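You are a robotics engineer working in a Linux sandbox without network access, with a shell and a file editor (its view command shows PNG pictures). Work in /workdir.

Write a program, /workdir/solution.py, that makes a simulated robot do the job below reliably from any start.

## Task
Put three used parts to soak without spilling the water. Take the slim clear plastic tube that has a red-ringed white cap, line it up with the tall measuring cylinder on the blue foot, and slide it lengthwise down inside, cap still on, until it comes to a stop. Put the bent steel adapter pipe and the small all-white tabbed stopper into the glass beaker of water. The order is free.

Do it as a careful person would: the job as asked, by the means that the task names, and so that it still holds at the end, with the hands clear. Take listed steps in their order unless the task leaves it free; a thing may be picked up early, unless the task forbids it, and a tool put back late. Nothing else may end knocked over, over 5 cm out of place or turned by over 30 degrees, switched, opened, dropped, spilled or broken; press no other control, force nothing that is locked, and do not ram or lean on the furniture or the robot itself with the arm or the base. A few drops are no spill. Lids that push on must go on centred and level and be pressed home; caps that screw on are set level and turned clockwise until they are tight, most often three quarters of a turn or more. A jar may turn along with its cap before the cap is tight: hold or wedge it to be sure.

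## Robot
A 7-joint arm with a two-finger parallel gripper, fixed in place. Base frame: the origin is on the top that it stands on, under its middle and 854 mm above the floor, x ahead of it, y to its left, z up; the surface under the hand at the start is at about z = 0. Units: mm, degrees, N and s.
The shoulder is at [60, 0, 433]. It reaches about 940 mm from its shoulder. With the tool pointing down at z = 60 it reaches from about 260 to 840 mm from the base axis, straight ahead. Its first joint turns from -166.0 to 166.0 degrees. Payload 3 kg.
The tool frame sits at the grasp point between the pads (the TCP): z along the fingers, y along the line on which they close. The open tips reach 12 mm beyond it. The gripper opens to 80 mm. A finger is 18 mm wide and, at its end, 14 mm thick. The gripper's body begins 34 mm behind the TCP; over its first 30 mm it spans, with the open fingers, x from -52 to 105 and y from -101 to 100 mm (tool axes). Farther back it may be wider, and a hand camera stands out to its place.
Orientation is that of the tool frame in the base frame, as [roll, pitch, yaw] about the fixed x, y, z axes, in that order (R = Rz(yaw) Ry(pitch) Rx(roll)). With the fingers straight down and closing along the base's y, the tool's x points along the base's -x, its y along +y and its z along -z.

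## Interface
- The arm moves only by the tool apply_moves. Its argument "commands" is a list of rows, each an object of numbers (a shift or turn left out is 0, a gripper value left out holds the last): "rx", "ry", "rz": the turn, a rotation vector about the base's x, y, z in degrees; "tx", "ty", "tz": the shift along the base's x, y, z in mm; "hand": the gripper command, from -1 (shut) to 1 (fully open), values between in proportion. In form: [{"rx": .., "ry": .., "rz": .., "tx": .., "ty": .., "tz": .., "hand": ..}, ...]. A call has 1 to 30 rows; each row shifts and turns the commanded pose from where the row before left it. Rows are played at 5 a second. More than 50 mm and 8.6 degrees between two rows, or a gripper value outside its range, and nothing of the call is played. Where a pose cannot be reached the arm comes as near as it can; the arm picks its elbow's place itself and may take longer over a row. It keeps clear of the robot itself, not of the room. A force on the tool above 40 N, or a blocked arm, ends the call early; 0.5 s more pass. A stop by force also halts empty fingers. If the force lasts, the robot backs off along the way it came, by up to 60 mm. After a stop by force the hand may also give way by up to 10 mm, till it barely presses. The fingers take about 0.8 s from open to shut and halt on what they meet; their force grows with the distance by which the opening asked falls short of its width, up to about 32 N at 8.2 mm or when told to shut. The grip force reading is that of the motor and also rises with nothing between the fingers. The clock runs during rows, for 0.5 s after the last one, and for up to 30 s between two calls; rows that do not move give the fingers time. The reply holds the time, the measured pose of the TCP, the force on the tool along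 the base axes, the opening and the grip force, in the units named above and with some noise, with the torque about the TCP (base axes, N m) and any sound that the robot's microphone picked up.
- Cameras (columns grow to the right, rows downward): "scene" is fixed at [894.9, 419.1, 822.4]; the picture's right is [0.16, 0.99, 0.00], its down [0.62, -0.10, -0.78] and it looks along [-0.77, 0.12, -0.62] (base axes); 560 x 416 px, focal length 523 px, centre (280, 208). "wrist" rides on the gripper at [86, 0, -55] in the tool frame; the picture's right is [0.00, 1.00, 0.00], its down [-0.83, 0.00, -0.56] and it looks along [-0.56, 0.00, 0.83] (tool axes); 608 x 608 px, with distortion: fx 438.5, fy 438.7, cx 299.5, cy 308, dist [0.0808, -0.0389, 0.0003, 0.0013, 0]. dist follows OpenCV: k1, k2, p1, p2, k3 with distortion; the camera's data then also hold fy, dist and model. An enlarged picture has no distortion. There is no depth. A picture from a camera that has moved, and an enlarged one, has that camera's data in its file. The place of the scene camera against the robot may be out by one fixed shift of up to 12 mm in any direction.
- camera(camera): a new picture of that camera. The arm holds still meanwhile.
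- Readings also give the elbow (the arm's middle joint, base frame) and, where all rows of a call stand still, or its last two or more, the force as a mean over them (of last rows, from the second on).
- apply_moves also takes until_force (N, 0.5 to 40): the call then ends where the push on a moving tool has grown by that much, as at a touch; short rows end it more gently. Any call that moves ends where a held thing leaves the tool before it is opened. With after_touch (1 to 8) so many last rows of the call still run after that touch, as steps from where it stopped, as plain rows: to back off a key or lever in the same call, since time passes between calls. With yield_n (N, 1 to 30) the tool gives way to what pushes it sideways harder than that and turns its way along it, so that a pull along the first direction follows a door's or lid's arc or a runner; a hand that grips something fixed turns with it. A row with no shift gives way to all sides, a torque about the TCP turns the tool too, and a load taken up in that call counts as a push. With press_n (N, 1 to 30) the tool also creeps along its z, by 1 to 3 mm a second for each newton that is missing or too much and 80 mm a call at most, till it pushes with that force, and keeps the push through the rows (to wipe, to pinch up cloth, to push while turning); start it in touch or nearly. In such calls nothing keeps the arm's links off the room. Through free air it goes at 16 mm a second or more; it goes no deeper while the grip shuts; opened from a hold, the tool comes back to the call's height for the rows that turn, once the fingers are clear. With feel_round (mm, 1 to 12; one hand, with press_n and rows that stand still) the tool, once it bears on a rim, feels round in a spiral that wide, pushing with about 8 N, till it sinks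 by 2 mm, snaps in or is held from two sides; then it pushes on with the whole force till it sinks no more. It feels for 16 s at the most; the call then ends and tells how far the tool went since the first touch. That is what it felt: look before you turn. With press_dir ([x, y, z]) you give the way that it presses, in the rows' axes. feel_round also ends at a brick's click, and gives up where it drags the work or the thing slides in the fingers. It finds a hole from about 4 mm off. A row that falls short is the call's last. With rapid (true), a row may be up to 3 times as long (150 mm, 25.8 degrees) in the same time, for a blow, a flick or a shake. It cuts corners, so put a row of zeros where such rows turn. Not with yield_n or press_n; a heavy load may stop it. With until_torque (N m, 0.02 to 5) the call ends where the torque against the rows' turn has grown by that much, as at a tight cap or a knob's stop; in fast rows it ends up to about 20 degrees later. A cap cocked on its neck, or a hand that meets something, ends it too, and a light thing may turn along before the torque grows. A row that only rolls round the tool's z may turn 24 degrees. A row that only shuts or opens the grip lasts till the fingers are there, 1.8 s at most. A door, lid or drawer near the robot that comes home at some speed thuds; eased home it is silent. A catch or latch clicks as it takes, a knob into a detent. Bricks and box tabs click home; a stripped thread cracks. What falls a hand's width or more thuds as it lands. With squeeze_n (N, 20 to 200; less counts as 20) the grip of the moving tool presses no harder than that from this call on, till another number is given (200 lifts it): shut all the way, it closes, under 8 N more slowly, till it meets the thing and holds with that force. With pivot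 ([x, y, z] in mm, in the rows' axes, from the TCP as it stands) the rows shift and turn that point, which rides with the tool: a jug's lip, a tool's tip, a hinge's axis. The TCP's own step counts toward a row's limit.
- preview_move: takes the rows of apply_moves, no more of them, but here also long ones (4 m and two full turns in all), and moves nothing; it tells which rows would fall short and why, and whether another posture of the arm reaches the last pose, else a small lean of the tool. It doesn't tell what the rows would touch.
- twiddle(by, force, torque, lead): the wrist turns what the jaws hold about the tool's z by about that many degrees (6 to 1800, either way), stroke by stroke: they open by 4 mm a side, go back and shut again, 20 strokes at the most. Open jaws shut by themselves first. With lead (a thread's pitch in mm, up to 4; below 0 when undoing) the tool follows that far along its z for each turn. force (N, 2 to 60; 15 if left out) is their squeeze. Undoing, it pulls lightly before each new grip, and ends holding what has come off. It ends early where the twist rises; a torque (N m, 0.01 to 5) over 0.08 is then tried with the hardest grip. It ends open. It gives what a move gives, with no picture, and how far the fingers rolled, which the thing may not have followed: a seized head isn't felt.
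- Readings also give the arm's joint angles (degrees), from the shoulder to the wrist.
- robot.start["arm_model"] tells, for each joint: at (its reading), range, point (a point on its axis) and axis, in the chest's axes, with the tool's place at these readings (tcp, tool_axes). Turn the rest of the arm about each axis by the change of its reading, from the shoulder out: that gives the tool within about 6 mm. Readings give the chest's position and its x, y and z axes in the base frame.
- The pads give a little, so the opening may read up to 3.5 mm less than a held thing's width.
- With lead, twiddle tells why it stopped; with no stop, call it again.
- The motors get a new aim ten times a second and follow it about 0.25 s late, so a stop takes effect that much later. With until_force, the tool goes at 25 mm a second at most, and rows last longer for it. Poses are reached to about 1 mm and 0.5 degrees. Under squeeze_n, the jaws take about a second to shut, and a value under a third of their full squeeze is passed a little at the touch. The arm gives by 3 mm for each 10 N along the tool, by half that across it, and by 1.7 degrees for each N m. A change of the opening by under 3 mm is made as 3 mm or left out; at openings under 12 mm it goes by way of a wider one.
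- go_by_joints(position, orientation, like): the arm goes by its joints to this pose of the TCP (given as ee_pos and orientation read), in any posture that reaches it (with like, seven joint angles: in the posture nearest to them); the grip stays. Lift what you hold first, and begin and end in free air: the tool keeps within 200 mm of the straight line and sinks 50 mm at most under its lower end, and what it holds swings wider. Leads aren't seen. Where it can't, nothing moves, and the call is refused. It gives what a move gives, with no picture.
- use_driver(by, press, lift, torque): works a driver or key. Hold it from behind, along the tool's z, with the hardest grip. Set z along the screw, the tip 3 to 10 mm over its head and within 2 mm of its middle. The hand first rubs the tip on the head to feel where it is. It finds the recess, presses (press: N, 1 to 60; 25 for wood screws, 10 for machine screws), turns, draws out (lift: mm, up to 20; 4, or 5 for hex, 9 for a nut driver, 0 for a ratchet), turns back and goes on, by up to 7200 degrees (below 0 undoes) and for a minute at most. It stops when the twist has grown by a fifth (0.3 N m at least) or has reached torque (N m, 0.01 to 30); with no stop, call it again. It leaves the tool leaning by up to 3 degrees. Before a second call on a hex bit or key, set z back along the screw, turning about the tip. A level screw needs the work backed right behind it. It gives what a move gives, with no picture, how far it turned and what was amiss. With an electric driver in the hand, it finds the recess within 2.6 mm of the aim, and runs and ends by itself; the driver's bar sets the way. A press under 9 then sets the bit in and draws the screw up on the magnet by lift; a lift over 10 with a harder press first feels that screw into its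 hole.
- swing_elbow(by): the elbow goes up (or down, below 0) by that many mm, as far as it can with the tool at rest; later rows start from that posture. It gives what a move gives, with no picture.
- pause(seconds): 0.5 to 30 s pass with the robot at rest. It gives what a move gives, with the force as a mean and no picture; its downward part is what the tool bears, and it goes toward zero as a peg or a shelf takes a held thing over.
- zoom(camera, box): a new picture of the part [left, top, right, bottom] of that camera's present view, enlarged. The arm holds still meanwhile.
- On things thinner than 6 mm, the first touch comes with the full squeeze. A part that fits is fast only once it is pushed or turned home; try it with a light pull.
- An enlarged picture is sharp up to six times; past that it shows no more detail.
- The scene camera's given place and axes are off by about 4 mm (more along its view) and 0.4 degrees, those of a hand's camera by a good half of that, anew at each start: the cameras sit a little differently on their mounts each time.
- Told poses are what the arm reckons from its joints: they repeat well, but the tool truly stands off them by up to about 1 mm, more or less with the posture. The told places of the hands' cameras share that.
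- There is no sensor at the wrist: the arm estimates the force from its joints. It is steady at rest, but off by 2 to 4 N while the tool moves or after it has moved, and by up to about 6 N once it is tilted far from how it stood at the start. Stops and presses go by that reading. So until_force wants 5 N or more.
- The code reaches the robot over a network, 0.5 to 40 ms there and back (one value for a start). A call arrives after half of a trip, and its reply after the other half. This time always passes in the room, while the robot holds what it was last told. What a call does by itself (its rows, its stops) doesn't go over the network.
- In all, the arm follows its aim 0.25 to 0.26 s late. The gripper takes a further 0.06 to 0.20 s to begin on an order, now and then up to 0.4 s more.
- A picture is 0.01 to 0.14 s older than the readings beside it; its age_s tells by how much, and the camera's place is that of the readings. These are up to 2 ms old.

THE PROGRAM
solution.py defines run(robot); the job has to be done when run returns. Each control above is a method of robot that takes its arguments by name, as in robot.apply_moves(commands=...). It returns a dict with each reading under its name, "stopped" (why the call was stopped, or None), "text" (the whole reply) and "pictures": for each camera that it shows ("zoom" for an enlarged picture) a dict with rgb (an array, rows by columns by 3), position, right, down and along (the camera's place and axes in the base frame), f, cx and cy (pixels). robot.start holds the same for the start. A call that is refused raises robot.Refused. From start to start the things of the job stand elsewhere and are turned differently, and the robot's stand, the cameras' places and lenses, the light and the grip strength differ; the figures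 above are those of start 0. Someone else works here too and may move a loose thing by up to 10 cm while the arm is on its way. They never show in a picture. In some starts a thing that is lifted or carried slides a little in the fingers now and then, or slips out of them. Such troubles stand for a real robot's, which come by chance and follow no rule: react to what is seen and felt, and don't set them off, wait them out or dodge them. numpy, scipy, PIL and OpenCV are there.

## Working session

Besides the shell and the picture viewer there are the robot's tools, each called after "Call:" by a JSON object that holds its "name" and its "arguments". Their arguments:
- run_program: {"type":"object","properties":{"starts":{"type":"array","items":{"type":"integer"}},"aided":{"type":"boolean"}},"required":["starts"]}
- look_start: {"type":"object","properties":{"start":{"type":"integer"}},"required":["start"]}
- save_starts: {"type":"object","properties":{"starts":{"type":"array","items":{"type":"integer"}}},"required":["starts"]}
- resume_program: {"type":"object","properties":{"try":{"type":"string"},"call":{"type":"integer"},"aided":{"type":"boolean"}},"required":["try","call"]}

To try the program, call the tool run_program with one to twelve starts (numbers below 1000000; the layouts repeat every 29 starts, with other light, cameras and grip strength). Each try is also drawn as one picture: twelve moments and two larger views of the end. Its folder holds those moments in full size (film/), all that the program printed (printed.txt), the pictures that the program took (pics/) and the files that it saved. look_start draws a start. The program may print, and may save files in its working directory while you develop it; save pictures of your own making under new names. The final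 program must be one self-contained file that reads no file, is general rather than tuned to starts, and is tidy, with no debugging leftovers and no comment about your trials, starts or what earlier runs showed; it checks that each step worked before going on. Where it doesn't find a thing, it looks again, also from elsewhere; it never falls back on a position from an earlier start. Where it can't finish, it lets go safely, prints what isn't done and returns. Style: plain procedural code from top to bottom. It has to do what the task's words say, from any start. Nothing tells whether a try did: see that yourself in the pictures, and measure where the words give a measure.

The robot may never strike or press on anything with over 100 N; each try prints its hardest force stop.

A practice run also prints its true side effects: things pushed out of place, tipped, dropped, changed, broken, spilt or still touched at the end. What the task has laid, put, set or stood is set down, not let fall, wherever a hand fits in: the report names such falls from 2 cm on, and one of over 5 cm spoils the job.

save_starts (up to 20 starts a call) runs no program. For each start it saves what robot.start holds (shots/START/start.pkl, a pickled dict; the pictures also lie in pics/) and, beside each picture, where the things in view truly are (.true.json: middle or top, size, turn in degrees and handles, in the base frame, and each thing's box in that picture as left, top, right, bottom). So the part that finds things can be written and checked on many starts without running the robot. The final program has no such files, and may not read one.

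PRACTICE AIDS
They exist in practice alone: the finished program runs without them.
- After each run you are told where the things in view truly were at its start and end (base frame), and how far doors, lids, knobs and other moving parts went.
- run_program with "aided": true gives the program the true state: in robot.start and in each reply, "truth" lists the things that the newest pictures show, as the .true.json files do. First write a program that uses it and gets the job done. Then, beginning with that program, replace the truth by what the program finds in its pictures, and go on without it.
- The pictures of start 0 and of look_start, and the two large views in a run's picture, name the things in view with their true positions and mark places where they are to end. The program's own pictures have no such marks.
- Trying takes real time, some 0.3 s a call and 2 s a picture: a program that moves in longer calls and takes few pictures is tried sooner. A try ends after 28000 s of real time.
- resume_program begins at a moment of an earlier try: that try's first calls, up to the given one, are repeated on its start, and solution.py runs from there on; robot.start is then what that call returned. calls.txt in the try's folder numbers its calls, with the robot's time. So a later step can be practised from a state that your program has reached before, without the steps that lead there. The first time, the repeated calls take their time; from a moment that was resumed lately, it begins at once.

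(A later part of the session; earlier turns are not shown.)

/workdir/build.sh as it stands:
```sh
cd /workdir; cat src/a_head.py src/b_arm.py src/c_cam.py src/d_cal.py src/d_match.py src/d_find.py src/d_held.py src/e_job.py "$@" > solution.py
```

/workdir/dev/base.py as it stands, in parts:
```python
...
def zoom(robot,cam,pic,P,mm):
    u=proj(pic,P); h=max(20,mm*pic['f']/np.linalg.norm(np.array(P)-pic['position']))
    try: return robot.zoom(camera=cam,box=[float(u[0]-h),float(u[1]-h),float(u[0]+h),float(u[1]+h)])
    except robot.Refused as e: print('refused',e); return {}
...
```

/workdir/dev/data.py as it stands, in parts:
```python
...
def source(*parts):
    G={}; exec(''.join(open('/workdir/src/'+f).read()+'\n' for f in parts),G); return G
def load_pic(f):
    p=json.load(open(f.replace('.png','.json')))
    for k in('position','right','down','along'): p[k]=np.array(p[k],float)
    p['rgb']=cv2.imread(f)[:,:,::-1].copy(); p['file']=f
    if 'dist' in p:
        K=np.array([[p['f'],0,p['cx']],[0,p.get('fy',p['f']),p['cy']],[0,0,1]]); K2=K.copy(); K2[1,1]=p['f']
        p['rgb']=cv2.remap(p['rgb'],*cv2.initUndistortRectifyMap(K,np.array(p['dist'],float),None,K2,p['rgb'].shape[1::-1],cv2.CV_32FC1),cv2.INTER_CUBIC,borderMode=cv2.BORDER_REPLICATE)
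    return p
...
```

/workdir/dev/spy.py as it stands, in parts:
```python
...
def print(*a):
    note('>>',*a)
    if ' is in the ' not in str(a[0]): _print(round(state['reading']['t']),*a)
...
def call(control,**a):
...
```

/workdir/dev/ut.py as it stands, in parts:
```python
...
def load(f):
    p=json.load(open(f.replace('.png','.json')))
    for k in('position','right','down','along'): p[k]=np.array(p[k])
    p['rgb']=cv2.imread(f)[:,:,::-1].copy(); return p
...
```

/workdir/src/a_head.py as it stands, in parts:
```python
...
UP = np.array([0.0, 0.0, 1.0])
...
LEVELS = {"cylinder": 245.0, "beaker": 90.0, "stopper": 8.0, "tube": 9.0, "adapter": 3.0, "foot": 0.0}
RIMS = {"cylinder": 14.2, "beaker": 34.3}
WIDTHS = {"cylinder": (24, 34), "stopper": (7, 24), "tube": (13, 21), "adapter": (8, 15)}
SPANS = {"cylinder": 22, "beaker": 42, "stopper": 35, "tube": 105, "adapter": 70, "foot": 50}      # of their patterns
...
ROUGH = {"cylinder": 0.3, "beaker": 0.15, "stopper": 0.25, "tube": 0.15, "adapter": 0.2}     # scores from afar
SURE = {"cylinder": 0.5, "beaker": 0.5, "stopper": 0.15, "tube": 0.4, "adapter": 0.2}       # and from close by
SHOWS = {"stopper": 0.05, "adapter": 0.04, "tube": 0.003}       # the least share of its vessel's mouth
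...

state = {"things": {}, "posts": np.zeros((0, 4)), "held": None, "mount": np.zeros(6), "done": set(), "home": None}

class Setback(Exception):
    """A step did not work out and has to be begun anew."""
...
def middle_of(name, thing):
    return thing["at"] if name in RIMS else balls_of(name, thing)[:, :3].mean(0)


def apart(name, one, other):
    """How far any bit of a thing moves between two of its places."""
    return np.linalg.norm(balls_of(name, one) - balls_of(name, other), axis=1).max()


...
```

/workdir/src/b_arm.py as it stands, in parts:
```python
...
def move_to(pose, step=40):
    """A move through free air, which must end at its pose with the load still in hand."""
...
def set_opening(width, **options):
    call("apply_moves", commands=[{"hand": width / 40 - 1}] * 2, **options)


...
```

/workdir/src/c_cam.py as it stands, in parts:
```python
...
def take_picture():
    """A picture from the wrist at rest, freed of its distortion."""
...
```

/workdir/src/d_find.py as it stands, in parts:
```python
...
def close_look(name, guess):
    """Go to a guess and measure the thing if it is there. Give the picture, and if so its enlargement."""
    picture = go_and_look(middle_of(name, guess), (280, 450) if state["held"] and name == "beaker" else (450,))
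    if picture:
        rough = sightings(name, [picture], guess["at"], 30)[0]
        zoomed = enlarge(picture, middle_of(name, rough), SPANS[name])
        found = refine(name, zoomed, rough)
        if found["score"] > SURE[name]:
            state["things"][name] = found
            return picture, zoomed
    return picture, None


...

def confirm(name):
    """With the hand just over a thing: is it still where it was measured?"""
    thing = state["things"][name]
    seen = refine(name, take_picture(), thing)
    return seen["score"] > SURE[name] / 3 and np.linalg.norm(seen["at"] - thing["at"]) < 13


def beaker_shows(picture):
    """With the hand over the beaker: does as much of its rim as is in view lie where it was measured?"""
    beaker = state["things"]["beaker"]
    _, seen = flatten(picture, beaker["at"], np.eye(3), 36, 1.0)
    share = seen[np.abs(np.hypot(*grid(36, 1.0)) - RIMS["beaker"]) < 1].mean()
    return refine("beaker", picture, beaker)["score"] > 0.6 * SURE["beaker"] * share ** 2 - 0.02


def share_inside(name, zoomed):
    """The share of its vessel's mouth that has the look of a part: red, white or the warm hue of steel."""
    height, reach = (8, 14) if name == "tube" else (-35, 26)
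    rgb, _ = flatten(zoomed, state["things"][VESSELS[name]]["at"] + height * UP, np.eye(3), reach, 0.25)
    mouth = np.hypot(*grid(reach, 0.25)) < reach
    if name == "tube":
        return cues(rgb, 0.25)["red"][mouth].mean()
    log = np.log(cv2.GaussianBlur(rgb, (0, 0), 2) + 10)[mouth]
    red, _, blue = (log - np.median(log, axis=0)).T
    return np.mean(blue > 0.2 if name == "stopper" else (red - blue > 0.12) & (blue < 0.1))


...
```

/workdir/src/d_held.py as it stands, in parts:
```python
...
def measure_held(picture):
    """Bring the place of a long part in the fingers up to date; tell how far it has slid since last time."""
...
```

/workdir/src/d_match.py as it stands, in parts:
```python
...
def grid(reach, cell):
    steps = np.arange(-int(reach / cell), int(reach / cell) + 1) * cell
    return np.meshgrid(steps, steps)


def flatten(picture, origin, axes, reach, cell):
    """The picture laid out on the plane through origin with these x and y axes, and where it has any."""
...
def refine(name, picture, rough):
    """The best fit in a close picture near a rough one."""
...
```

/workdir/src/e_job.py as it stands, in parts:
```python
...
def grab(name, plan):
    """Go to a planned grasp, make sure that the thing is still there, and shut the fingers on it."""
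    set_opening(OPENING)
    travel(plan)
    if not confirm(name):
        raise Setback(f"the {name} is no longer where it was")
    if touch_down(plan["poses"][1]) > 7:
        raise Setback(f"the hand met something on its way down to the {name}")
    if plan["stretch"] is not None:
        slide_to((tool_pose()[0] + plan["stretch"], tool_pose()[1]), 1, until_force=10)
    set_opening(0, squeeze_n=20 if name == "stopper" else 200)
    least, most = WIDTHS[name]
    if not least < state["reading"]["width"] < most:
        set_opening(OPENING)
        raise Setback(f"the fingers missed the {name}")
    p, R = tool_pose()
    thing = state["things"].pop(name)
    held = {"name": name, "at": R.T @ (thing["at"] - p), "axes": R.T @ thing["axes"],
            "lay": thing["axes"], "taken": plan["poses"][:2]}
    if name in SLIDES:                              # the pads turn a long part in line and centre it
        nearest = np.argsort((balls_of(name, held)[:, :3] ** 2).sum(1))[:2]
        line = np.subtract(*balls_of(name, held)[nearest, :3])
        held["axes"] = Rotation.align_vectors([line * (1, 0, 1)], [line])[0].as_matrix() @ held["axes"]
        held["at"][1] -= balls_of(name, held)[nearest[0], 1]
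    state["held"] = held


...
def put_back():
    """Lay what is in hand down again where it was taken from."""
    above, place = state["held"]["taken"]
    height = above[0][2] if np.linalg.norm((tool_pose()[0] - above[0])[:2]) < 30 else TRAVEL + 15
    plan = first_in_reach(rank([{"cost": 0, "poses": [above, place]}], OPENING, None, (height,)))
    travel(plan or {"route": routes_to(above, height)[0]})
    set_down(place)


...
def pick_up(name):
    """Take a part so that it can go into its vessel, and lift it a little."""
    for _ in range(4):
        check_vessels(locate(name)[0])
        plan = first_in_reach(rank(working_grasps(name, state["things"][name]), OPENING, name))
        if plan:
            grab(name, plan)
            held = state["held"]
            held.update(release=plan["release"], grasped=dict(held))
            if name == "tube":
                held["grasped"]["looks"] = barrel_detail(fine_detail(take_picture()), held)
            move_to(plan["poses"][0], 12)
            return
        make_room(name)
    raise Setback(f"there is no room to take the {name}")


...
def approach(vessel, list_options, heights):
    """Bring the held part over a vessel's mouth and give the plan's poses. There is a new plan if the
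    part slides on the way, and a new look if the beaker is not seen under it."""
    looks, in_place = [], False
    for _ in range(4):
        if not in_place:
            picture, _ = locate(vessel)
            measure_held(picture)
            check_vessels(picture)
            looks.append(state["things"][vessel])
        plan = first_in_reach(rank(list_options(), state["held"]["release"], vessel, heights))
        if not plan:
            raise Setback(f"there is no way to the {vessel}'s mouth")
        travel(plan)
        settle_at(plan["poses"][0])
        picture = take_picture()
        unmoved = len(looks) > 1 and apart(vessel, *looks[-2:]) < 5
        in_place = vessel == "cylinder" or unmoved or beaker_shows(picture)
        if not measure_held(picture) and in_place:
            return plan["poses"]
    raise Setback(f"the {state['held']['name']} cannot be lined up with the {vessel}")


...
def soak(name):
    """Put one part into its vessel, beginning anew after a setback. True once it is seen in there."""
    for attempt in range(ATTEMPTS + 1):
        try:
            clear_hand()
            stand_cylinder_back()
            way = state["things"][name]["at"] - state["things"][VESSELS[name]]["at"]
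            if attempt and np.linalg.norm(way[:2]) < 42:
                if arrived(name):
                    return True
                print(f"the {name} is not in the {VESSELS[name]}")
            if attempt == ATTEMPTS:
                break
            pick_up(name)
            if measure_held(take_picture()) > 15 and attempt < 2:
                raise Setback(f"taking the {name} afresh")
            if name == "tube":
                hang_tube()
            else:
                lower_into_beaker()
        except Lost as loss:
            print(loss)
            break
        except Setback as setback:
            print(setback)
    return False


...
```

View /tmp/m.png

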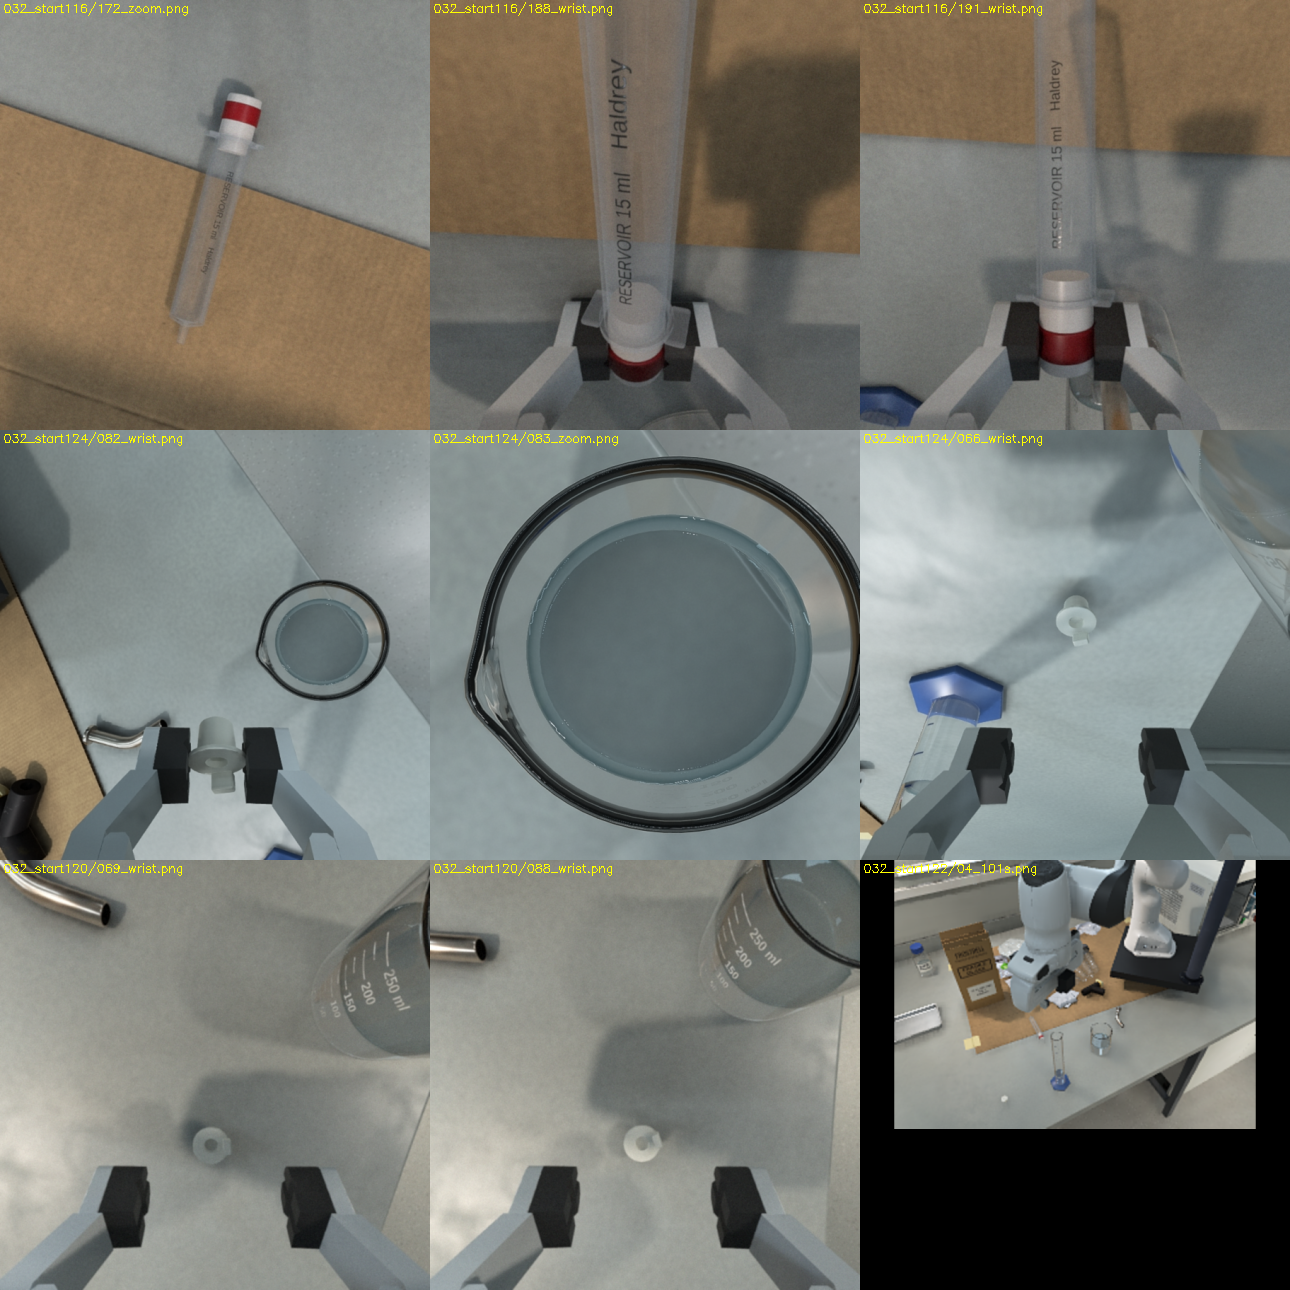

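```bash
cd /workdir; awk '$2>=196 && $2<=222' runs/032_start116/calls.txt | tr '\n' ';'; cat > dev/x4.py <<'EOF'


def run(robot):
    state["robot"], state["reading"] = robot, robot.start
    def rep(tag):
        r=call("camera",camera="wrist"); T={t['name']:t for t in r['truth']}
        c,t=T.get('red-ringed cap'),T.get('plastic reservoir tube')
        s=state["reading"]
        print(tag,s["ee_pos"],s["width"],s["gripper_force"],s["ft_force"],s["ft_torque"],'cap',c and (c['centre'],c['tilt']),'tube',t and (t['centre'],t['tilt']), c and t and round(np.linalg.norm(np.subtract(c['centre'],t['centre'])),1))
    rep('start')
    for k in range(8):
        call("apply_moves",commands=[dict(tz=-4.4)]*2); rep(k)
    set_opening(44); rep('open')
EOF
bash build.sh dev/x4.py; cat dev/mock.py | head -70; cat dev/mockall.sh
```

```text
156 197.0 s apply_moves;157 198.3 s apply_moves;158 201.0 s apply_moves;159 202.3 s apply_moves;160 203.3 s pause;161 203.3 s camera;162 205.1 s apply_moves;163 206.1 s pause;164 206.1 s camera;165 209.6 s preview_move;166 210.9 s apply_moves;167 212.2 s apply_moves;168 214.9 s apply_moves;169 216.6 s apply_moves;170 218.3 s apply_moves;171 221.3 s apply_moves;import sys,pickle,json,time,numpy as np
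src=''.join(open('/workdir/'+f).read()+'\n' for f in sys.argv[1].split(','))
import os; os.chdir('/tmp')
for i in map(int,sys.argv[2:]):
    G={}; exec(src,G); s=pickle.load(open(f'/workdir/shots/{i}/start.pkl','rb')); st=G['state']
    truth=list({t['name']:t for c in('scene','wrist') for t in json.load(open(f'/workdir/shots/{i}/pics/000_{c}.true.json'))['things'] if t['name'] in G['NAMES']}.values())
    if os.environ.get('V'): G['note']=print
    class R:
        start=s; q=np.array([s['joint angles']]); w=80.; pose=None
        def rep(self):
            p,Rm,_,_=G['forward'](self.q)
            h=st['held']
            if h:
                t=[t for t in truth if G['NAMES'][t['name']]==h['name']][0]
                if getattr(self,'rel',(None,))[0] is not h: self.rel=(h,Rm[0].T@(t['centre']-p[0]),Rm[0].T@G['turn'](G['UP'],t['yaw']))
                t['centre']=(p[0]+Rm[0]@self.rel[1]).round(1).tolist(); A=Rm[0]@self.rel[2]; t['yaw']=np.degrees(np.arctan2(A[1,0],A[0,0]))
            return {'ee_pos':p[0].round(1).tolist(),'orientation':G['Rotation'].from_matrix(Rm[0]).as_euler('xyz',degrees=True),'joint angles':list(self.q[0]),'width':self.w,'stopped':None,'t':0,'ft_force':0,'truth':[dict(t) for t in truth],'pictures':{}}
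        def apply_moves(self,commands,**k):
            self.rep(); p,Rm,_,_=G['forward'](self.q)
            for r in commands:
                if 'hand' in r: self.w=(r['hand']+1)*40 or (30. if self.rep()['ee_pos'][2]>200 else 14.); continue
                p=p+[r['tx'],r['ty'],r['tz']]; Rm=G['Rotation'].from_rotvec([r['rx'],r['ry'],r['rz']],degrees=True).as_matrix()@Rm
                self.q,m=G['solve_joints'](self.q,p,Rm)
            r=self.rep()
            if k.get('until_force')==6: r['stopped']='touch'
            return r
        def preview_move(self,commands): return {'text':'ok'}
        def pause(self,seconds): return self.rep()
        def swing_elbow(self,by):
            p,Rm,P,_=G['forward'](self.q); qs=[self.q]
            for _ in range(40):
                q=qs[-1].copy(); q[0,2]-=np.clip(q[0,2],-3,3); q,m=G['solve_joints'](q,p,Rm)
                if m[0]<.5: qs.append(q)
            z=G['forward'](np.vstack(qs))[2][:,3,2]
            if z.max()-z[0]>8: self.q=qs[np.argmax(z>z.max()-5)]
            return self.rep()
    G['take_picture']=lambda:None; G['enlarge']=lambda *a:None
    print('=== start',i); t=time.time()
    import warnings; warnings.simplefilter('ignore')
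    G['run'](R()); print('time',round(time.time()-t,1))
export OMP_NUM_THREADS=1
F=src/a_head.py,src/b_arm.py,src/c_cam.py,src/e_job.py,dev/stub.py,dev/stub2.py
python3 dev/mock.py $F $(seq 0 14) > /tmp/m1.txt 2>&1 &  python3 dev/mock.py $F $(seq 15 28) > /tmp/m2.txt 2>&1; wait
cat /tmp/m1.txt /tmp/m2.txt | cut -c1-150 | tr '\n' ' ' | sed 's/=== /\n/g'
```

Call:
{"name": "resume_program", "arguments": {"try": "032_start116", "call": 164, "aided": true}}

```text
start 116: the program ran to its end; ended at 215 s after 19 calls; force stops 0; side effects: none; picture: runs/033_start116/film.png
truly, at the start (base frame, mm): plastic reservoir tube middle [366.0, 497.0, 9.0], turned -135.0 degrees; measuring cylinder middle [296.0, 803.0, 121.0], turned 74.0 degrees; white tabbed stopper middle [6.0, 603.0, 6.0], turned 8.0 degrees; lab beaker middle [233.0, 591.0, 44.0], turned 155.0 degrees; bent steel adapter middle [68.0, 359.0, 5.0], turned -135.0 degrees; front carton flap middle [592.0, 455.0, 314.0], turned to 104.0 degrees (shut 0.0, open 180.0); back carton flap middle [639.0, 408.0, 314.0], turned to 104.0 degrees (shut 0.0, open 180.0)
truly, at the end (base frame, mm): plastic reservoir tube middle [367.0, 497.0, 9.0], turned -137.0 degrees; measuring cylinder middle [296.0, 803.0, 121.0], turned 74.0 degrees; lab beaker middle [233.0, 591.0, 44.0], turned 155.0 degrees; bent steel adapter middle [231.0, 590.0, 41.0], turned 171.0 degrees; red-ringed cap middle [327.0, 540.0, 9.0], turned -137.0 degrees; small zip bag middle [311.0, 324.0, 6.0]; wide glass flask middle [390.0, 264.0, 31.0], turned -126.0 degrees; long-port rubber valve middle [203.0, 255.0, 15.0], turned 145.0 degrees; tall carton middle [615.0, 431.0, 150.0], turned -135.0 degrees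; narrow glass flask middle [379.0, 206.0, 21.0], turned -123.0 degrees; black flask cap middle [449.0, 221.0, 36.0], turned -126.0 degrees; narrow glass flask middle [339.0, 188.0, 21.0], turned -128.0 degrees; valve knob middle [188.0, 211.0, 15.0], turned to -0.0 degrees (shut 0.0, open 180.0); narrow glass flask middle [309.0, 156.0, 21.0], turned -134.0 degrees; grey flask cap middle [451.0, 160.0, 26.0], turned -123.0 degrees; grey flask cap middle [406.0, 136.0, 26.0], turned -128.0 degrees
truly, parts that move: front carton flap turns from 0 (shut) to 180 (open) degrees: 104 at the start, 104 to 104 on the way, 104 at the end; back carton flap turns from 0 (shut) to 180 (open) degrees: 104 at the start, 104 to 104 on the way, 104 at the end; valve knob turns from 0 (shut) to 180 (open) degrees: -0 at the start, -0 to -0 on the way, -0 at the end
start [322.1, 544.2, 79.5] 16.5 43.6 [-0.3, -0.7, -1.2] [0.17, 0.12, 0.08] cap ([326.0, 540.0, 74.0], 60) tube ([362.0, 504.0, 44.0], 59) 59.1
0 [322.1, 544.4, 71.0] 16.5 43.1 [-1.0, -0.9, -1.4] [0.11, -0.02, -0.03] cap ([326.0, 540.0, 65.0], 60) tube ([362.0, 504.0, 35.0], 59) 59.1
1 [322.4, 544.0, 62.7] 16.5 43.1 [0.2, -1.8, 1.7] [0.09, 0.09, -0.1] cap ([326.0, 540.0, 57.0], 60) tube ([362.0, 503.0, 28.0], 60) 59.2
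2 [322.5, 544.6, 56.1] 16.5 42.9 [-0.7, -0.3, 5.1] [-0.11, -0.07, 0.01] cap ([327.0, 540.0, 51.0], 63) tube ([363.0, 502.0, 25.0], 64) 58.4
3 [322.0, 545.1, 47.1] 16.5 43.2 [-1.2, 0.3, 4.7] [-0.11, -0.15, -0.02] cap ([326.0, 541.0, 42.0], 69) tube ([365.0, 501.0, 22.0], 70) 59.3
4 [322.5, 545.4, 37.8] 16.5 43.3 [-1.2, -1.5, 3.1] [-0.05, -0.27, -0.06] cap ([327.0, 541.0, 34.0], 74) tube ([366.0, 499.0, 19.0], 75) 59.2
5 [322.1, 544.8, 28.3] 16.5 43.0 [-1.1, 0.7, 2.3] [-0.32, -0.15, -0.04] cap ([326.0, 540.0, 24.0], 80) tube ([367.0, 498.0, 15.0], 81) 59.4
6 [321.8, 544.6, 19.5] 16.5 43.2 [-0.6, 0.7, 2.7] [-0.18, -0.21, -0.01] cap ([326.0, 540.0, 16.0], 85) tube ([367.0, 498.0, 12.0], 85) 58.8
7 [322.4, 544.6, 11.5] 16.5 42.8 [-0.8, 0.4, 3.2] [-0.08, -0.19, -0.01] cap ([327.0, 540.0, 9.0], 89) tube ([367.0, 497.0, 9.0], 90) 58.7
open [322.0, 543.9, 9.3] 44.6 0.0 [-0.9, -0.1, -0.1] [0.13, 0.04, -0.15] cap ([327.0, 540.0, 9.0], 90) tube ([367.0, 497.0, 9.0], 90) 58.7
```

```bash
cd /workdir; cat runs/033_start116/printed.txt; cat > /tmp/e1.py <<'EOF'
import sys; sys.path.insert(0,'/workdir/dev')
from data import *
G=source('a_head.py','b_arm.py','c_cam.py','d_cal.py','d_match.py','d_find.py')
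p=load_pic('/workdir/runs/032_start124/pics/083_zoom.png')
w=load_pic('/workdir/runs/032_start124/pics/082_wrist.png')
G['open_view']=lambda pic: np.pad(np.full(np.array(pic['rgb'].shape[:2])-28,255,np.uint8),14)
th=G['refine']('beaker',p,{'at':np.array([332,416,90.])}); print(th)
L=G['fuse']([p],th['at'],np.eye(3),45,0.3); u,v=G['grid'](45,.3); r=np.hypot(u,v)
for rr in np.arange(30,42,.6):
    m=abs(r-rr)<.3; print(round(rr,1),round(L['line'][m].mean(),2),round((L['faint']*np.exp(-2j*np.arctan2(v,u))).real[m].mean(),2),end=' | ')
rgb,_=G['flatten'](p,th['at'],np.eye(3),45,.3)
cv2.imwrite('/tmp/m.png',np.hstack([rgb[:,:,::-1],np.dstack([L['line']*255]*3)]).astype(np.uint8))
EOF
python /tmp/e1.py
```

```text
start [322.1, 544.2, 79.5] 16.5 43.6 [-0.3, -0.7, -1.2] [0.17, 0.12, 0.08] cap ([326.0, 540.0, 74.0], 60) tube ([362.0, 504.0, 44.0], 59) 59.1
0 [322.1, 544.4, 71.0] 16.5 43.1 [-1.0, -0.9, -1.4] [0.11, -0.02, -0.03] cap ([326.0, 540.0, 65.0], 60) tube ([362.0, 504.0, 35.0], 59) 59.1
1 [322.4, 544.0, 62.7] 16.5 43.1 [0.2, -1.8, 1.7] [0.09, 0.09, -0.1] cap ([326.0, 540.0, 57.0], 60) tube ([362.0, 503.0, 28.0], 60) 59.2
2 [322.5, 544.6, 56.1] 16.5 42.9 [-0.7, -0.3, 5.1] [-0.11, -0.07, 0.01] cap ([327.0, 540.0, 51.0], 63) tube ([363.0, 502.0, 25.0], 64) 58.4
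3 [322.0, 545.1, 47.1] 16.5 43.2 [-1.2, 0.3, 4.7] [-0.11, -0.15, -0.02] cap ([326.0, 541.0, 42.0], 69) tube ([365.0, 501.0, 22.0], 70) 59.3
4 [322.5, 545.4, 37.8] 16.5 43.3 [-1.2, -1.5, 3.1] [-0.05, -0.27, -0.06] cap ([327.0, 541.0, 34.0], 74) tube ([366.0, 499.0, 19.0], 75) 59.2
5 [322.1, 544.8, 28.3] 16.5 43.0 [-1.1, 0.7, 2.3] [-0.32, -0.15, -0.04] cap ([326.0, 540.0, 24.0], 80) tube ([367.0, 498.0, 15.0], 81) 59.4
6 [321.8, 544.6, 19.5] 16.5 43.2 [-0.6, 0.7, 2.7] [-0.18, -0.21, -0.01] cap ([326.0, 540.0, 16.0], 85) tube ([367.0, 498.0, 12.0], 85) 58.8
7 [322.4, 544.6, 11.5] 16.5 42.8 [-0.8, 0.4, 3.2] [-0.08, -0.19, -0.01] cap ([327.0, 540.0, 9.0], 89) tube ([367.0, 497.0, 9.0], 90) 58.7
open [322.0, 543.9, 9.3] 44.6 0.0 [-0.9, -0.1, -0.1] [0.13, 0.04, -0.15] cap ([327.0, 540.0, 9.0], 90) tube ([367.0, 497.0, 9.0], 90) 58.7
{'at': array([331.4, 418.1,  90. ]), 'axes': array([[1., 0., 0.],
       [0., 1., 0.],
       [0., 0., 1.]]), 'score': 0.5656149387359619}
30.0 0.03 0.32 | 30.6 0.19 0.8 | 31.2 0.61 0.88 | 31.8 0.84 0.74 | 32.4 0.84 0.72 | 33.0 0.82 0.75 | 33.6 0.78 0.77 | 34.2 0.54 0.8 | 34.8 0.26 0.63 | 35.4 0.07 0.37 | 36.0 0.06 0.06 | 36.6 0.04 0.04 | 37.2 0.02 0.04 | 37.8 0.0 0.02 | 38.4 0.0 0.01 | 39.0 0.0 -0.0 | 39.6 0.0 -0.01 | 40.2 0.0 -0.0 | 40.8 0.0 -0.01 | 41.4 0.0 -0.01 | 
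```

```bash
cd /workdir; python - <<'EOF'
s=open('dev/x4.py').read()
a=s.index("    for k in range(8)")
open('dev/x4.py','w').write(s[:a]+"    set_opening(44); rep('open')\n    call('apply_moves',commands=[dict(tz=10)]*4); rep('up')\n")
EOF
bash build.sh dev/x4.py
```

```text
(no output)
```

Call:
{"name": "resume_program", "arguments": {"try": "032_start116", "call": 168, "aided": true}}

```text
start 116: the program ran to its end; ended at 218 s after 5 calls; force stops 0; side effects: none; picture: runs/034_start116/film.png
truly, at the start (base frame, mm): plastic reservoir tube middle [366.0, 497.0, 9.0], turned -135.0 degrees; measuring cylinder middle [296.0, 803.0, 121.0], turned 74.0 degrees; white tabbed stopper middle [6.0, 603.0, 6.0], turned 8.0 degrees; lab beaker middle [233.0, 591.0, 44.0], turned 155.0 degrees; bent steel adapter middle [68.0, 359.0, 5.0], turned -135.0 degrees; front carton flap middle [592.0, 455.0, 314.0], turned to 104.0 degrees (shut 0.0, open 180.0); back carton flap middle [639.0, 408.0, 314.0], turned to 104.0 degrees (shut 0.0, open 180.0)
truly, at the end (base frame, mm): plastic reservoir tube middle [370.0, 495.0, 9.0], turned -136.0 degrees; measuring cylinder middle [296.0, 803.0, 121.0], turned 74.0 degrees; lab beaker middle [233.0, 591.0, 44.0], turned 155.0 degrees; bent steel adapter middle [231.0, 590.0, 41.0], turned 171.0 degrees; red-ringed cap middle [327.0, 540.0, 9.0], turned -136.0 degrees; small zip bag middle [311.0, 324.0, 6.0]; narrow glass flask middle [436.0, 296.0, 21.0], turned -130.0 degrees; wide glass flask middle [390.0, 264.0, 31.0], turned -126.0 degrees; long-port rubber valve middle [203.0, 255.0, 15.0], turned 145.0 degrees; tall carton middle [615.0, 431.0, 150.0], turned -135.0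 degrees; narrow glass flask middle [379.0, 206.0, 21.0], turned -123.0 degrees; black flask cap middle [449.0, 221.0, 36.0], turned -126.0 degrees; narrow glass flask middle [339.0, 188.0, 21.0], turned -128.0 degrees; valve knob middle [188.0, 211.0, 15.0], turned to -0.0 degrees (shut 0.0, open 180.0); narrow glass flask middle [309.0, 156.0, 21.0], turned -134.0 degrees; front carton flap middle [592.0, 455.0, 314.0], turned to 104.0 degrees (shut 0.0, open 180.0)
truly, parts that move: front carton flap turns from 0 (shut) to 180 (open) degrees: 104 at the start, 104 to 104 on the way, 104 at the end; back carton flap turns from 0 (shut) to 180 (open) degrees: 104 at the start, 104 to 104 on the way, 104 at the end; valve knob turns from 0 (shut) to 180 (open) degrees: -0 at the start, -0 to -0 on the way, -0 at the end
start [322.7, 543.8, 9.1] 16.5 43.2 [-2.7, -0.2, 5.5] [0.06, -0.12, -0.15] cap ([327.0, 539.0, 7.0], 89) tube ([368.0, 497.0, 11.0], 95) 58.8
open [322.9, 543.7, 9.1] 44.6 0.0 [-1.4, -2.0, 0.3] [0.19, 0.11, -0.14] cap ([327.0, 540.0, 9.0], 90) tube ([370.0, 495.0, 9.0], 90) 62.2
up [323.0, 543.0, 48.0] 44.6 0.0 [0.6, -0.9, -0.7] [0.16, 0.14, -0.04] cap ([327.0, 540.0, 9.0], 90) tube ([370.0, 495.0, 9.0], 90) 62.2
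```

```bash
cd /workdir; grep -h "chart" runs/032_*/notes.txt | sed 's/.*\] \([0-9]* \[[^]]*\]\)$/\1/' ; for d in runs/032_*; do echo $d $(grep "fit beaker" $d/notes.txt | awk '{print $4"@"$NF}' | head -8); done; python - <<'EOF'
import json,glob
S=set()
for f in glob.glob('/workdir/shots/*/pics/000_scene.true.json'):
    for t in json.load(open(f))['things']:
        if t['name'] in('lab beaker',): S.add(tuple(t['size']))
print(S)
EOF
```

```text
425 [ 1.08  1.35 -1.77 -0.08  0.14 -0.24]
407 [ 0.95  0.88 -2.11 -0.17  0.06 -0.2 ]
534 [ 1.93  2.06 -0.78 -0.05 -0.    0.1 ]
374 [-1.18 -0.16 -0.5  -0.35  0.28  0.07]
126 [-0.41  0.67 -0.75  0.07  0.06 -0.11]
136 [-1.05  2.37 -0.74 -0.24  0.21 -0.13]
382 [ 1.32  1.37  2.48 -0.11  0.32 -0.07]
530 [ 1.57  0.68  1.19  0.21 -0.07  0.05]
80 [-1.87  1.32  2.16 -0.16  0.06 -0.27]
402 [-0.37  0.77  0.15 -0.2   0.05 -0.13]
267 [ 2.13  0.17 -1.29  0.26  0.28  0.04]
106 [ 0.64  1.34 -2.26 -0.19  0.08  0.01]
runs/032_start116 1.09@279 0.36@180 1.51@449 1.19@279 0.74@193 1.53@450
runs/032_start117 1.15@279 0.37@181 1.53@450 1.14@280 0.69@193 1.53@450
runs/032_start118 0.56@280 0.29@181 1.25@449 0.58@280 0.81@192 1.26@450
runs/032_start119 1.13@280 0.51@185 1.50@449 1.21@278 0.81@193 1.49@449
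runs/032_start120 1.16@279 0.41@180 1.55@450 1.14@279 0.10@170 1.57@449
runs/032_start121 1.11@281 0.37@182 1.49@451 1.12@281 0.04@148 1.48@450
runs/032_start122 1.10@280 0.00@117 1.12@281 1.54@450
runs/032_start123 1.27@280 0.53@185 1.57@448 1.14@281 0.54@192 1.57@450
runs/032_start124 0.41@279 0.39@280 0.45@281 0.44@280 0.40@281 0.39@280 0.00@280 0.41@280
runs/032_start125 1.17@279 0.48@181 1.55@450 1.19@280 0.64@192 1.56@451
runs/032_start126 1.24@281 0.46@181 1.57@450 1.34@280 0.04@149 1.57@450
runs/032_start127 1.28@280 0.47@182 1.54@449 1.28@279 0.00@124 1.55@450
{(75.0, 71.0, 95.0)}
```

View /tmp/m.png

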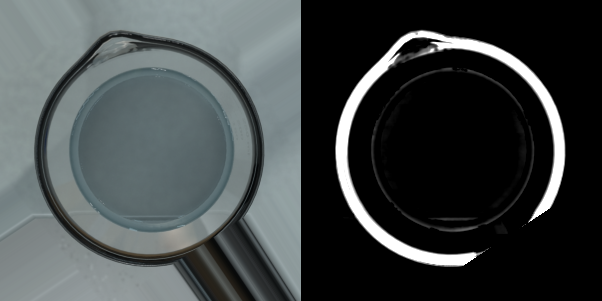

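```bash
cd /workdir; cat > /tmp/e1.py <<'EOF'
import sys,re; sys.path.insert(0,'/workdir/dev')
from data import *
G=source('a_head.py','b_arm.py','c_cam.py','d_cal.py','d_match.py','d_find.py')
G['open_view']=lambda pic: np.pad(np.full(np.array(pic['rgb'].shape[:2])-28,255,np.uint8),14)
B={116:(233,591),118:(27,678),124:(332,416),127:(237,268)}
ims=[]
for s,b in B.items():
    d=f'/workdir/runs/032_start{s}'
    m=re.findall(r'\[([^\[\]]*)\]$',[l for l in open(d+'/notes.txt') if 'chart' in l][0].strip())[0]
    G['state']['mount']=np.array(m.split(),float)
    fs=sorted(glob.glob(d+'/pics/*.png')); zs=[i for i,f in enumerate(fs) if 'zoom' in f]
    for i in zs[1:3]:
      for f in fs[i-1:i+1]:
        p=load_pic(f)
        th=G['refine']('beaker',p,{'at':np.array([*b,90.])})
        L=G['fuse']([p],th['at'],np.eye(3),45,0.3); u,v=G['grid'](45,.3); r=np.hypot(u,v)
        rr=np.arange(29,39,.3); pr=np.array([L['line'][abs(r-x)<.2].mean() for x in rr]); on=rr[pr>pr.max()/2]
        print(s,f[-13:],'f',round(p['f']),'z',round(p['position'][2]),'score',round(th['score'],2),(th['at'][:2]-b).round(1),'ring',on.min().round(1),on.max().round(1))
        if 'zoom' in f and i==zs[1]: ims.append(G['flatten'](p,th['at'],np.eye(3),45,.3)[0][:,:,::-1])
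cv2.imwrite('/tmp/m.png',np.hstack(ims).astype(np.uint8))
EOF
python /tmp/e1.py
```

```text
116 079_wrist.png f 438 z 279 score 1.24 [-2.7  2.1] ring 31.7 35.0
116 /080_zoom.png f 1376 z 279 score 1.09 [-2.7  2.1] ring 31.7 35.0
116 104_wrist.png f 438 z 449 score 1.23 [-2.4  2.1] ring 32.6 34.7
116 /105_zoom.png f 2601 z 449 score 1.51 [-3.   1.8] ring 32.3 35.0
118 083_wrist.png f 438 z 280 score 0.77 [-0.3 -1.2] ring 31.1 34.4
118 /084_zoom.png f 1380 z 280 score 0.56 [-0.6 -1.2] ring 31.1 34.4
118 107_wrist.png f 438 z 449 score 1.07 [-1.2  0.9] ring 32.0 34.7
118 /108_zoom.png f 2601 z 449 score 1.25 [-1.8  0.9] ring 32.0 34.7
124 082_wrist.png f 438 z 279 score 0.61 [-0.9 -1.5] ring 31.1 34.4
124 /083_zoom.png f 1378 z 279 score 0.41 [ 0.  -0.9] ring 30.8 34.4
124 087_wrist.png f 438 z 280 score 0.59 [-0.9 -1.5] ring 30.8 34.1
124 /088_zoom.png f 1384 z 280 score 0.39 [ 0.3 -0.9] ring 30.5 34.4
127 081_wrist.png f 438 z 280 score 1.39 [-3.   1.2] ring 31.7 35.0
127 /082_zoom.png f 1385 z 280 score 1.27 [-3.3  1.2] ring 31.7 35.0
127 104_wrist.png f 438 z 449 score 1.38 [-3.   0.9] ring 32.6 35.0
127 /105_zoom.png f 2603 z 449 score 1.54 [-3.3  0.9] ring 32.3 35.0
```

View /tmp/m.png

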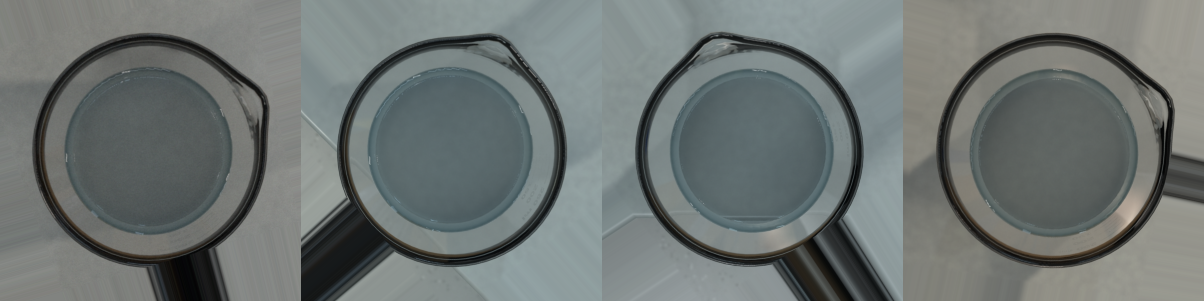

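```bash
cd /workdir; python - <<'EOF'
import glob,re,collections,numpy as np
S=collections.defaultdict(list)
for f in glob.glob('runs/0[23]*/notes.txt'):
    if int(f[5:8])<27: continue
    for l in open(f):
        w=l.split()
        if len(w)>3 and w[1]=='fit':
            z=int(w[-1]); S[w[2],'far' if z>420 else 'mid' if 270<z<290 else 'near'].append((float(w[3]),f[13:-10]))
        if len(w)>3 and w[1]=='share': S['share',w[2]].append((float(w[3]),f[13:-10]))
        if len(w)>3 and w[1]=='track': S['track',w[2]].append((float(w[3]),f[13:-10]))
        if len(w)>3 and w[1]=='chart':
            for n,s in re.findall(r"'(\w+) ([\d.]+)",l): S['chart',n].append((float(s),f[13:-10]))
for k in sorted(S):
    v=sorted(S[k]); seen=[];out=[]
    for s,n in v:
        if n not in seen: seen.append(n); out.append(f'{s}({n[1:]})')
    print(k,len(v),'median',np.median([s for s,_ in v]).round(2),*out[:5])
EOF
cat > /tmp/e2.py <<'EOF'
import sys,re; sys.path.insert(0,'/workdir/dev')
from data import *
G=source('a_head.py','b_arm.py','c_cam.py','d_cal.py','d_match.py','d_find.py')
G['open_view']=lambda pic: np.pad(np.full(np.array(pic['rgb'].shape[:2])-28,255,np.uint8),14)
B={117:(293,780),118:(370,688),124:(496,279),127:(711,150),119:(279,838)}
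for s,b in B.items():
    d=f'/workdir/runs/032_start{s}'
    m=re.findall(r'\[([^\[\]]*)\]$',[l for l in open(d+'/notes.txt') if 'chart' in l][0].strip())[0]
    G['state']['mount']=np.array(m.split(),float)
    for f in sorted(glob.glob(d+'/pics/*zoom.png')):
        p=load_pic(f); px=G['project'](p,np.array([*b,245.]))
        if np.abs(px-np.array(p['rgb'].shape[:2])/2).max()>80: continue
        th=G['refine']('cylinder',p,{'at':np.array([*b,245.])})
        if th['score']<.2: continue
        L=G['fuse']([p],th['at'],np.eye(3),25,0.3); u,v=G['grid'](25,.3); r=np.hypot(u,v)
        rr=np.arange(10,19,.15); pr=np.array([L['line'][abs(r-x)<.2].mean() for x in rr]); on=rr[pr>pr.max()/2]
        print(s,f[-13:],'z',round(p['position'][2]),'score',round(th['score'],2),(th['at'][:2]-b).round(1),'ring',on.min().round(1),on.max().round(1))
EOF
python /tmp/e2.py
```

```text
('adapter', 'far') 24 median 0.45 0.4(117) 0.4(12) 0.41(118) 0.42(116) 0.43(122)
('adapter', 'near') 24 median 0.47 0.27(17) 0.3(122) 0.36(12) 0.37(22) 0.38(126)
('beaker', 'far') 38 median 1.53 1.25(118) 1.38(112) 1.38(13) 1.44(28) 1.45(12)
('beaker', 'mid') 57 median 1.09 0.0(124) 0.56(118) 0.84(112) 0.87(13) 0.95(28)
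('beaker', 'near') 27 median 0.46 0.0(122) 0.0(127) 0.02(22) 0.04(121) 0.04(126)
('chart', 'adapter') 21 median 0.42 0.35(124) 0.37(119) 0.38(13) 0.39(116) 0.4(112)
('chart', 'beaker') 21 median 0.34 0.26(15) 0.27(124) 0.28(119) 0.28(13) 0.29(112)
('chart', 'cylinder') 21 median 0.79 0.56(22) 0.65(123) 0.66(126) 0.69(122) 0.7(120)
('chart', 'stopper') 21 median 0.97 0.61(127) 0.75(126) 0.77(12) 0.78(15) 0.8(123)
('chart', 'tube') 21 median 0.41 0.24(15) 0.31(126) 0.33(17) 0.36(120) 0.36(125)
('cylinder', 'far') 58 median 1.25 0.55(112) 0.79(126) 0.79(15) 0.94(17) 0.97(120)
('cylinder', 'near') 7 median 0.74 0.61(15) 1.21(122)
('share', 'adapter') 20 median 0.12 0.063(122) 0.087(120) 0.088(15) 0.093(13) 0.093(17)
('share', 'stopper') 18 median 0.1 0.082(127) 0.084(13) 0.089(121) 0.092(12) 0.093(112)
('share', 'tube') 20 median 0.04 0.028(17) 0.031(117) 0.032(124) 0.035(119) 0.036(120)
('stopper', 'far') 44 median 0.96 0.69(127) 0.81(12) 0.82(123) 0.88(112) 0.89(15)
('stopper', 'near') 25 median 0.91 0.02(120) 0.1(12) 0.14(124) 0.23(127) 0.23(15)
('track', 'adapter') 85 median 0.43 0.23(119) 0.27(17) 0.28(12) 0.28(122) 0.3(15)
('track', 'tube') 81 median 0.73 0.11(116) 0.42(121) 0.57(119) 0.62(17) 0.63(15)
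('tube', 'far') 39 median 1.05 0.73(127) 0.75(121) 0.81(126) 0.83(17) 0.84(13)
('tube', 'near') 39 median 0.99 0.61(121) 0.72(127) 0.79(13) 0.8(126) 0.83(116)
117 /200_zoom.png z 451 score 1.4 [ 0.3 -0.9] ring 13.5 15.3
117 /226_zoom.png z 450 score 1.14 [ 0.6 -0.3] ring 13.5 15.3
118 /201_zoom.png z 450 score 1.3 [-1.2  0.6] ring 13.2 15.0
118 /228_zoom.png z 449 score 1.1 [-1.2 -1.2] ring 13.2 15.0
124 /385_zoom.png z 451 score 1.35 [-1.5  2.1] ring 13.2 15.0
124 /409_zoom.png z 450 score 1.04 [-0.6  0. ] ring 13.2 15.0
127 /225_zoom.png z 448 score 1.45 [-1.2  0.6] ring 13.5 15.3
127 /252_zoom.png z 450 score 1.07 [-1.5  0.3] ring 13.5 15.4
119 /201_zoom.png z 450 score 1.41 [-0.6 -0.3] ring 13.5 15.3
119 /227_zoom.png z 449 score 1.15 [ 0.  -0.3] ring 10.0 15.1
```

Call:
{"name": "save_starts", "arguments": {"starts": [122]}}

```text
shots/122: start.pkl, pics/000_scene.true.json, pics/000_wrist.true.json
```

```bash
cd /workdir; python - <<'EOF'
p='src/a_head.py'; s=open(p).read()
s=s.replace('RIMS = {"cylinder": 14.2, "beaker": 34.3}','RIMS = {"cylinder": 14.2, "beaker": 33.3}       # radii of the dark rings that their rims show')
s=s.replace('SURE = {"cylinder": 0.5, "beaker": 0.5,','SURE = {"cylinder": 0.35, "beaker": 0.4,')
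s=s.replace('''state = {"things": {}, "posts": np.zeros((0, 4)), "held": None, "mount": np.zeros(6), "done": set(), "home": None}''',
'''state = {"things": {}, "posts": np.zeros((0, 4)), "mount": np.zeros(6), "held": None, "doubted": {},
         "done": set(), "home": None}''')
open(p,'w').write(s)
p='src/d_find.py'; s=open(p).read()
s=s.replace("middle_of(name, rough), SPANS[name])","middle_of(name, rough), 1.15 * SPANS[name])")
a=s.index('def confirm('); b=s.index('def share_inside(')
s=s[:a]+'''def confirm(name, picture):
    """With the hand just over a thing: is it still where it was measured? The hand may shade or hide it,
    so it also counts as there if a new look has borne out a place that was doubted before."""
    thing, least = state["things"][name], SURE[name] / 3
    if name == "beaker":                            # only a share of its rim is in view
        _, shown = flatten(picture, thing["at"], np.eye(3), 36, 1.0)
        least = 0.3 * shown[np.abs(np.hypot(*grid(36, 1.0)) - RIMS[name]) < 1].mean() ** 2 - 0.02
    seen = refine(name, picture, thing)
    if seen["score"] > least and (name == "beaker" or np.linalg.norm(seen["at"] - thing["at"]) < 13):
        return True
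    doubted = state["doubted"].pop(name, None)
    if doubted and doubted is not thing and apart(name, doubted, thing) < 5:
        return True
    state["doubted"][name] = thing
    return False


'''+s[b:]
open(p,'w').write(s)
p='src/e_job.py'; s=open(p).read()
s=s.replace('if not confirm(name):','if not confirm(name, take_picture()):')
s=s.replace('''    looks, in_place = [], False
''','''    in_place = False
''').replace('''            looks.append(state["things"][vessel])
''','').replace('''        unmoved = len(looks) > 1 and apart(vessel, *looks[-2:]) < 5
        in_place = vessel == "cylinder" or unmoved or beaker_shows(picture)
''','''        in_place = vessel == "cylinder" or confirm(vessel, picture)
''')
s=s.replace('''            if measure_held(take_picture()) > 15 and attempt < 2:
                raise Setback(f"taking the {name} afresh")
''','')
s=s.replace('''            move_to(plan["poses"][0], 12)
            return''','''            move_to(plan["poses"][0], 12)
            measure_held(take_picture())
            return''')
s=s.replace('''    """Lay what is in hand down again where it was taken from."""
    above, place = state["held"]["taken"]
''','''    """Lay what is in hand down again where it was taken from, without pressing it: that pries off a cap."""
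    above, (p, R) = state["held"]["taken"]
    place = p + 4 * UP, R
''')
open(p,'w').write(s)
EOF
cat > dev/replay.py <<'EOF'
import sys,re; sys.path.insert(0,'/workdir/dev')
from data import *
def setup(d,start):
    G=source('a_head.py','b_arm.py','c_cam.py','d_cal.py','d_match.py','d_find.py','d_held.py','e_job.py'); st=G['state']
    s=pickle.load(open(f'/workdir/shots/{start}/start.pkl','rb')); st['reading']=s; G['learn_arm'](s); G['learn_camera'](s)
    fs=sorted(glob.glob(d+'/pics/*wrist.png'))[1:11]; P=[]
    for f in fs:
        p=load_pic(f); R=G['camera_axes'](p)@st['camera'][1].T; p['tool']=(p['position']-R@st['camera'][0],R); p['width']=80; P.append(p)
    G['chart'](list(zip(P[::2],P[1::2])))
    G['first_in_reach']=lambda plans: next(iter(plans),None)
    return G,P
def goto(G,plan):
    tr,al=G['follow']([plan['route']]); q=tr[0,-1]; p,R=plan['route'][-1]
    G['state']['reading']=dict(G['state']['reading'],**{'joint angles':list(q),'ee_pos':list(p),'orientation':Rotation.from_matrix(R).as_euler('xyz',degrees=True)})
EOF
cat > /tmp/e3.py <<'EOF'
import sys; sys.path.insert(0,'/workdir/dev')
from replay import *
G,P=setup('/workdir/runs/032_start122',122); st=G['state']
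print({n:t['at'] for n,t in st['things'].items()})
po=st['posts']; tops={}
for x,y,z,r in po: tops[(round(x),round(y))]=max(z,tops.get((round(x),round(y)),0))
im=np.full((550,550,3),255,np.uint8); f=lambda x,y:(int((x+200)/2),int(550-(y+150)/2))
for x,y in st['litter'].data[::3]: cv2.circle(im,f(x,y),0,(190,190,190),-1)
for (x,y),z in tops.items(): cv2.circle(im,f(x,y),9,(0,0,255),1); 
for n,t in st['things'].items():
    for b in G['balls_of'](n,t): cv2.circle(im,f(*b[:2]),int(b[3]/2),(255,0,0),1)
for x in range(-200,900,10):
    for y in range(-150,950,10):
        if 0<G['off_bench']((x,y))<8: cv2.circle(im,f(x,y),1,(0,150,0),-1)
cv2.imwrite('/tmp/m.png',im); print(sorted(tops.items(),key=lambda t:-t[0][1])[:12])
pickle.dump({k:st[k] for k in('things','posts','litter','outline','mount')},open('/tmp/s122.pkl','wb'))
EOF
python /tmp/e3.py
```

```text
{'cylinder': array([252., 598., 245.]), 'beaker': array([112., 512.,  90.]), 'stopper': array([346., 792.,   8.]), 'adapter': array([ 82., 370.,   3.]), 'tube': array([320., 544.,   9.])}
[((654, 499), np.float64(319.0819787073381)), ((667, 490), np.float64(319.0819787073381)), ((620, 477), np.float64(319.0819787073381)), ((678, 476), np.float64(319.0819787073381)), ((608, 466), np.float64(319.0819787073381)), ((689, 465), np.float64(319.0819787073381)), ((597, 455), np.float64(321.2833449392737)), ((674, 449), np.float64(319.0819787073381)), ((578, 444), np.float64(321.2833449392737)), ((569, 433), np.float64(321.2833449392737)), ((667, 433), np.float64(321.2833449392737)), ((650, 424), np.float64(321.2833449392737))]
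```

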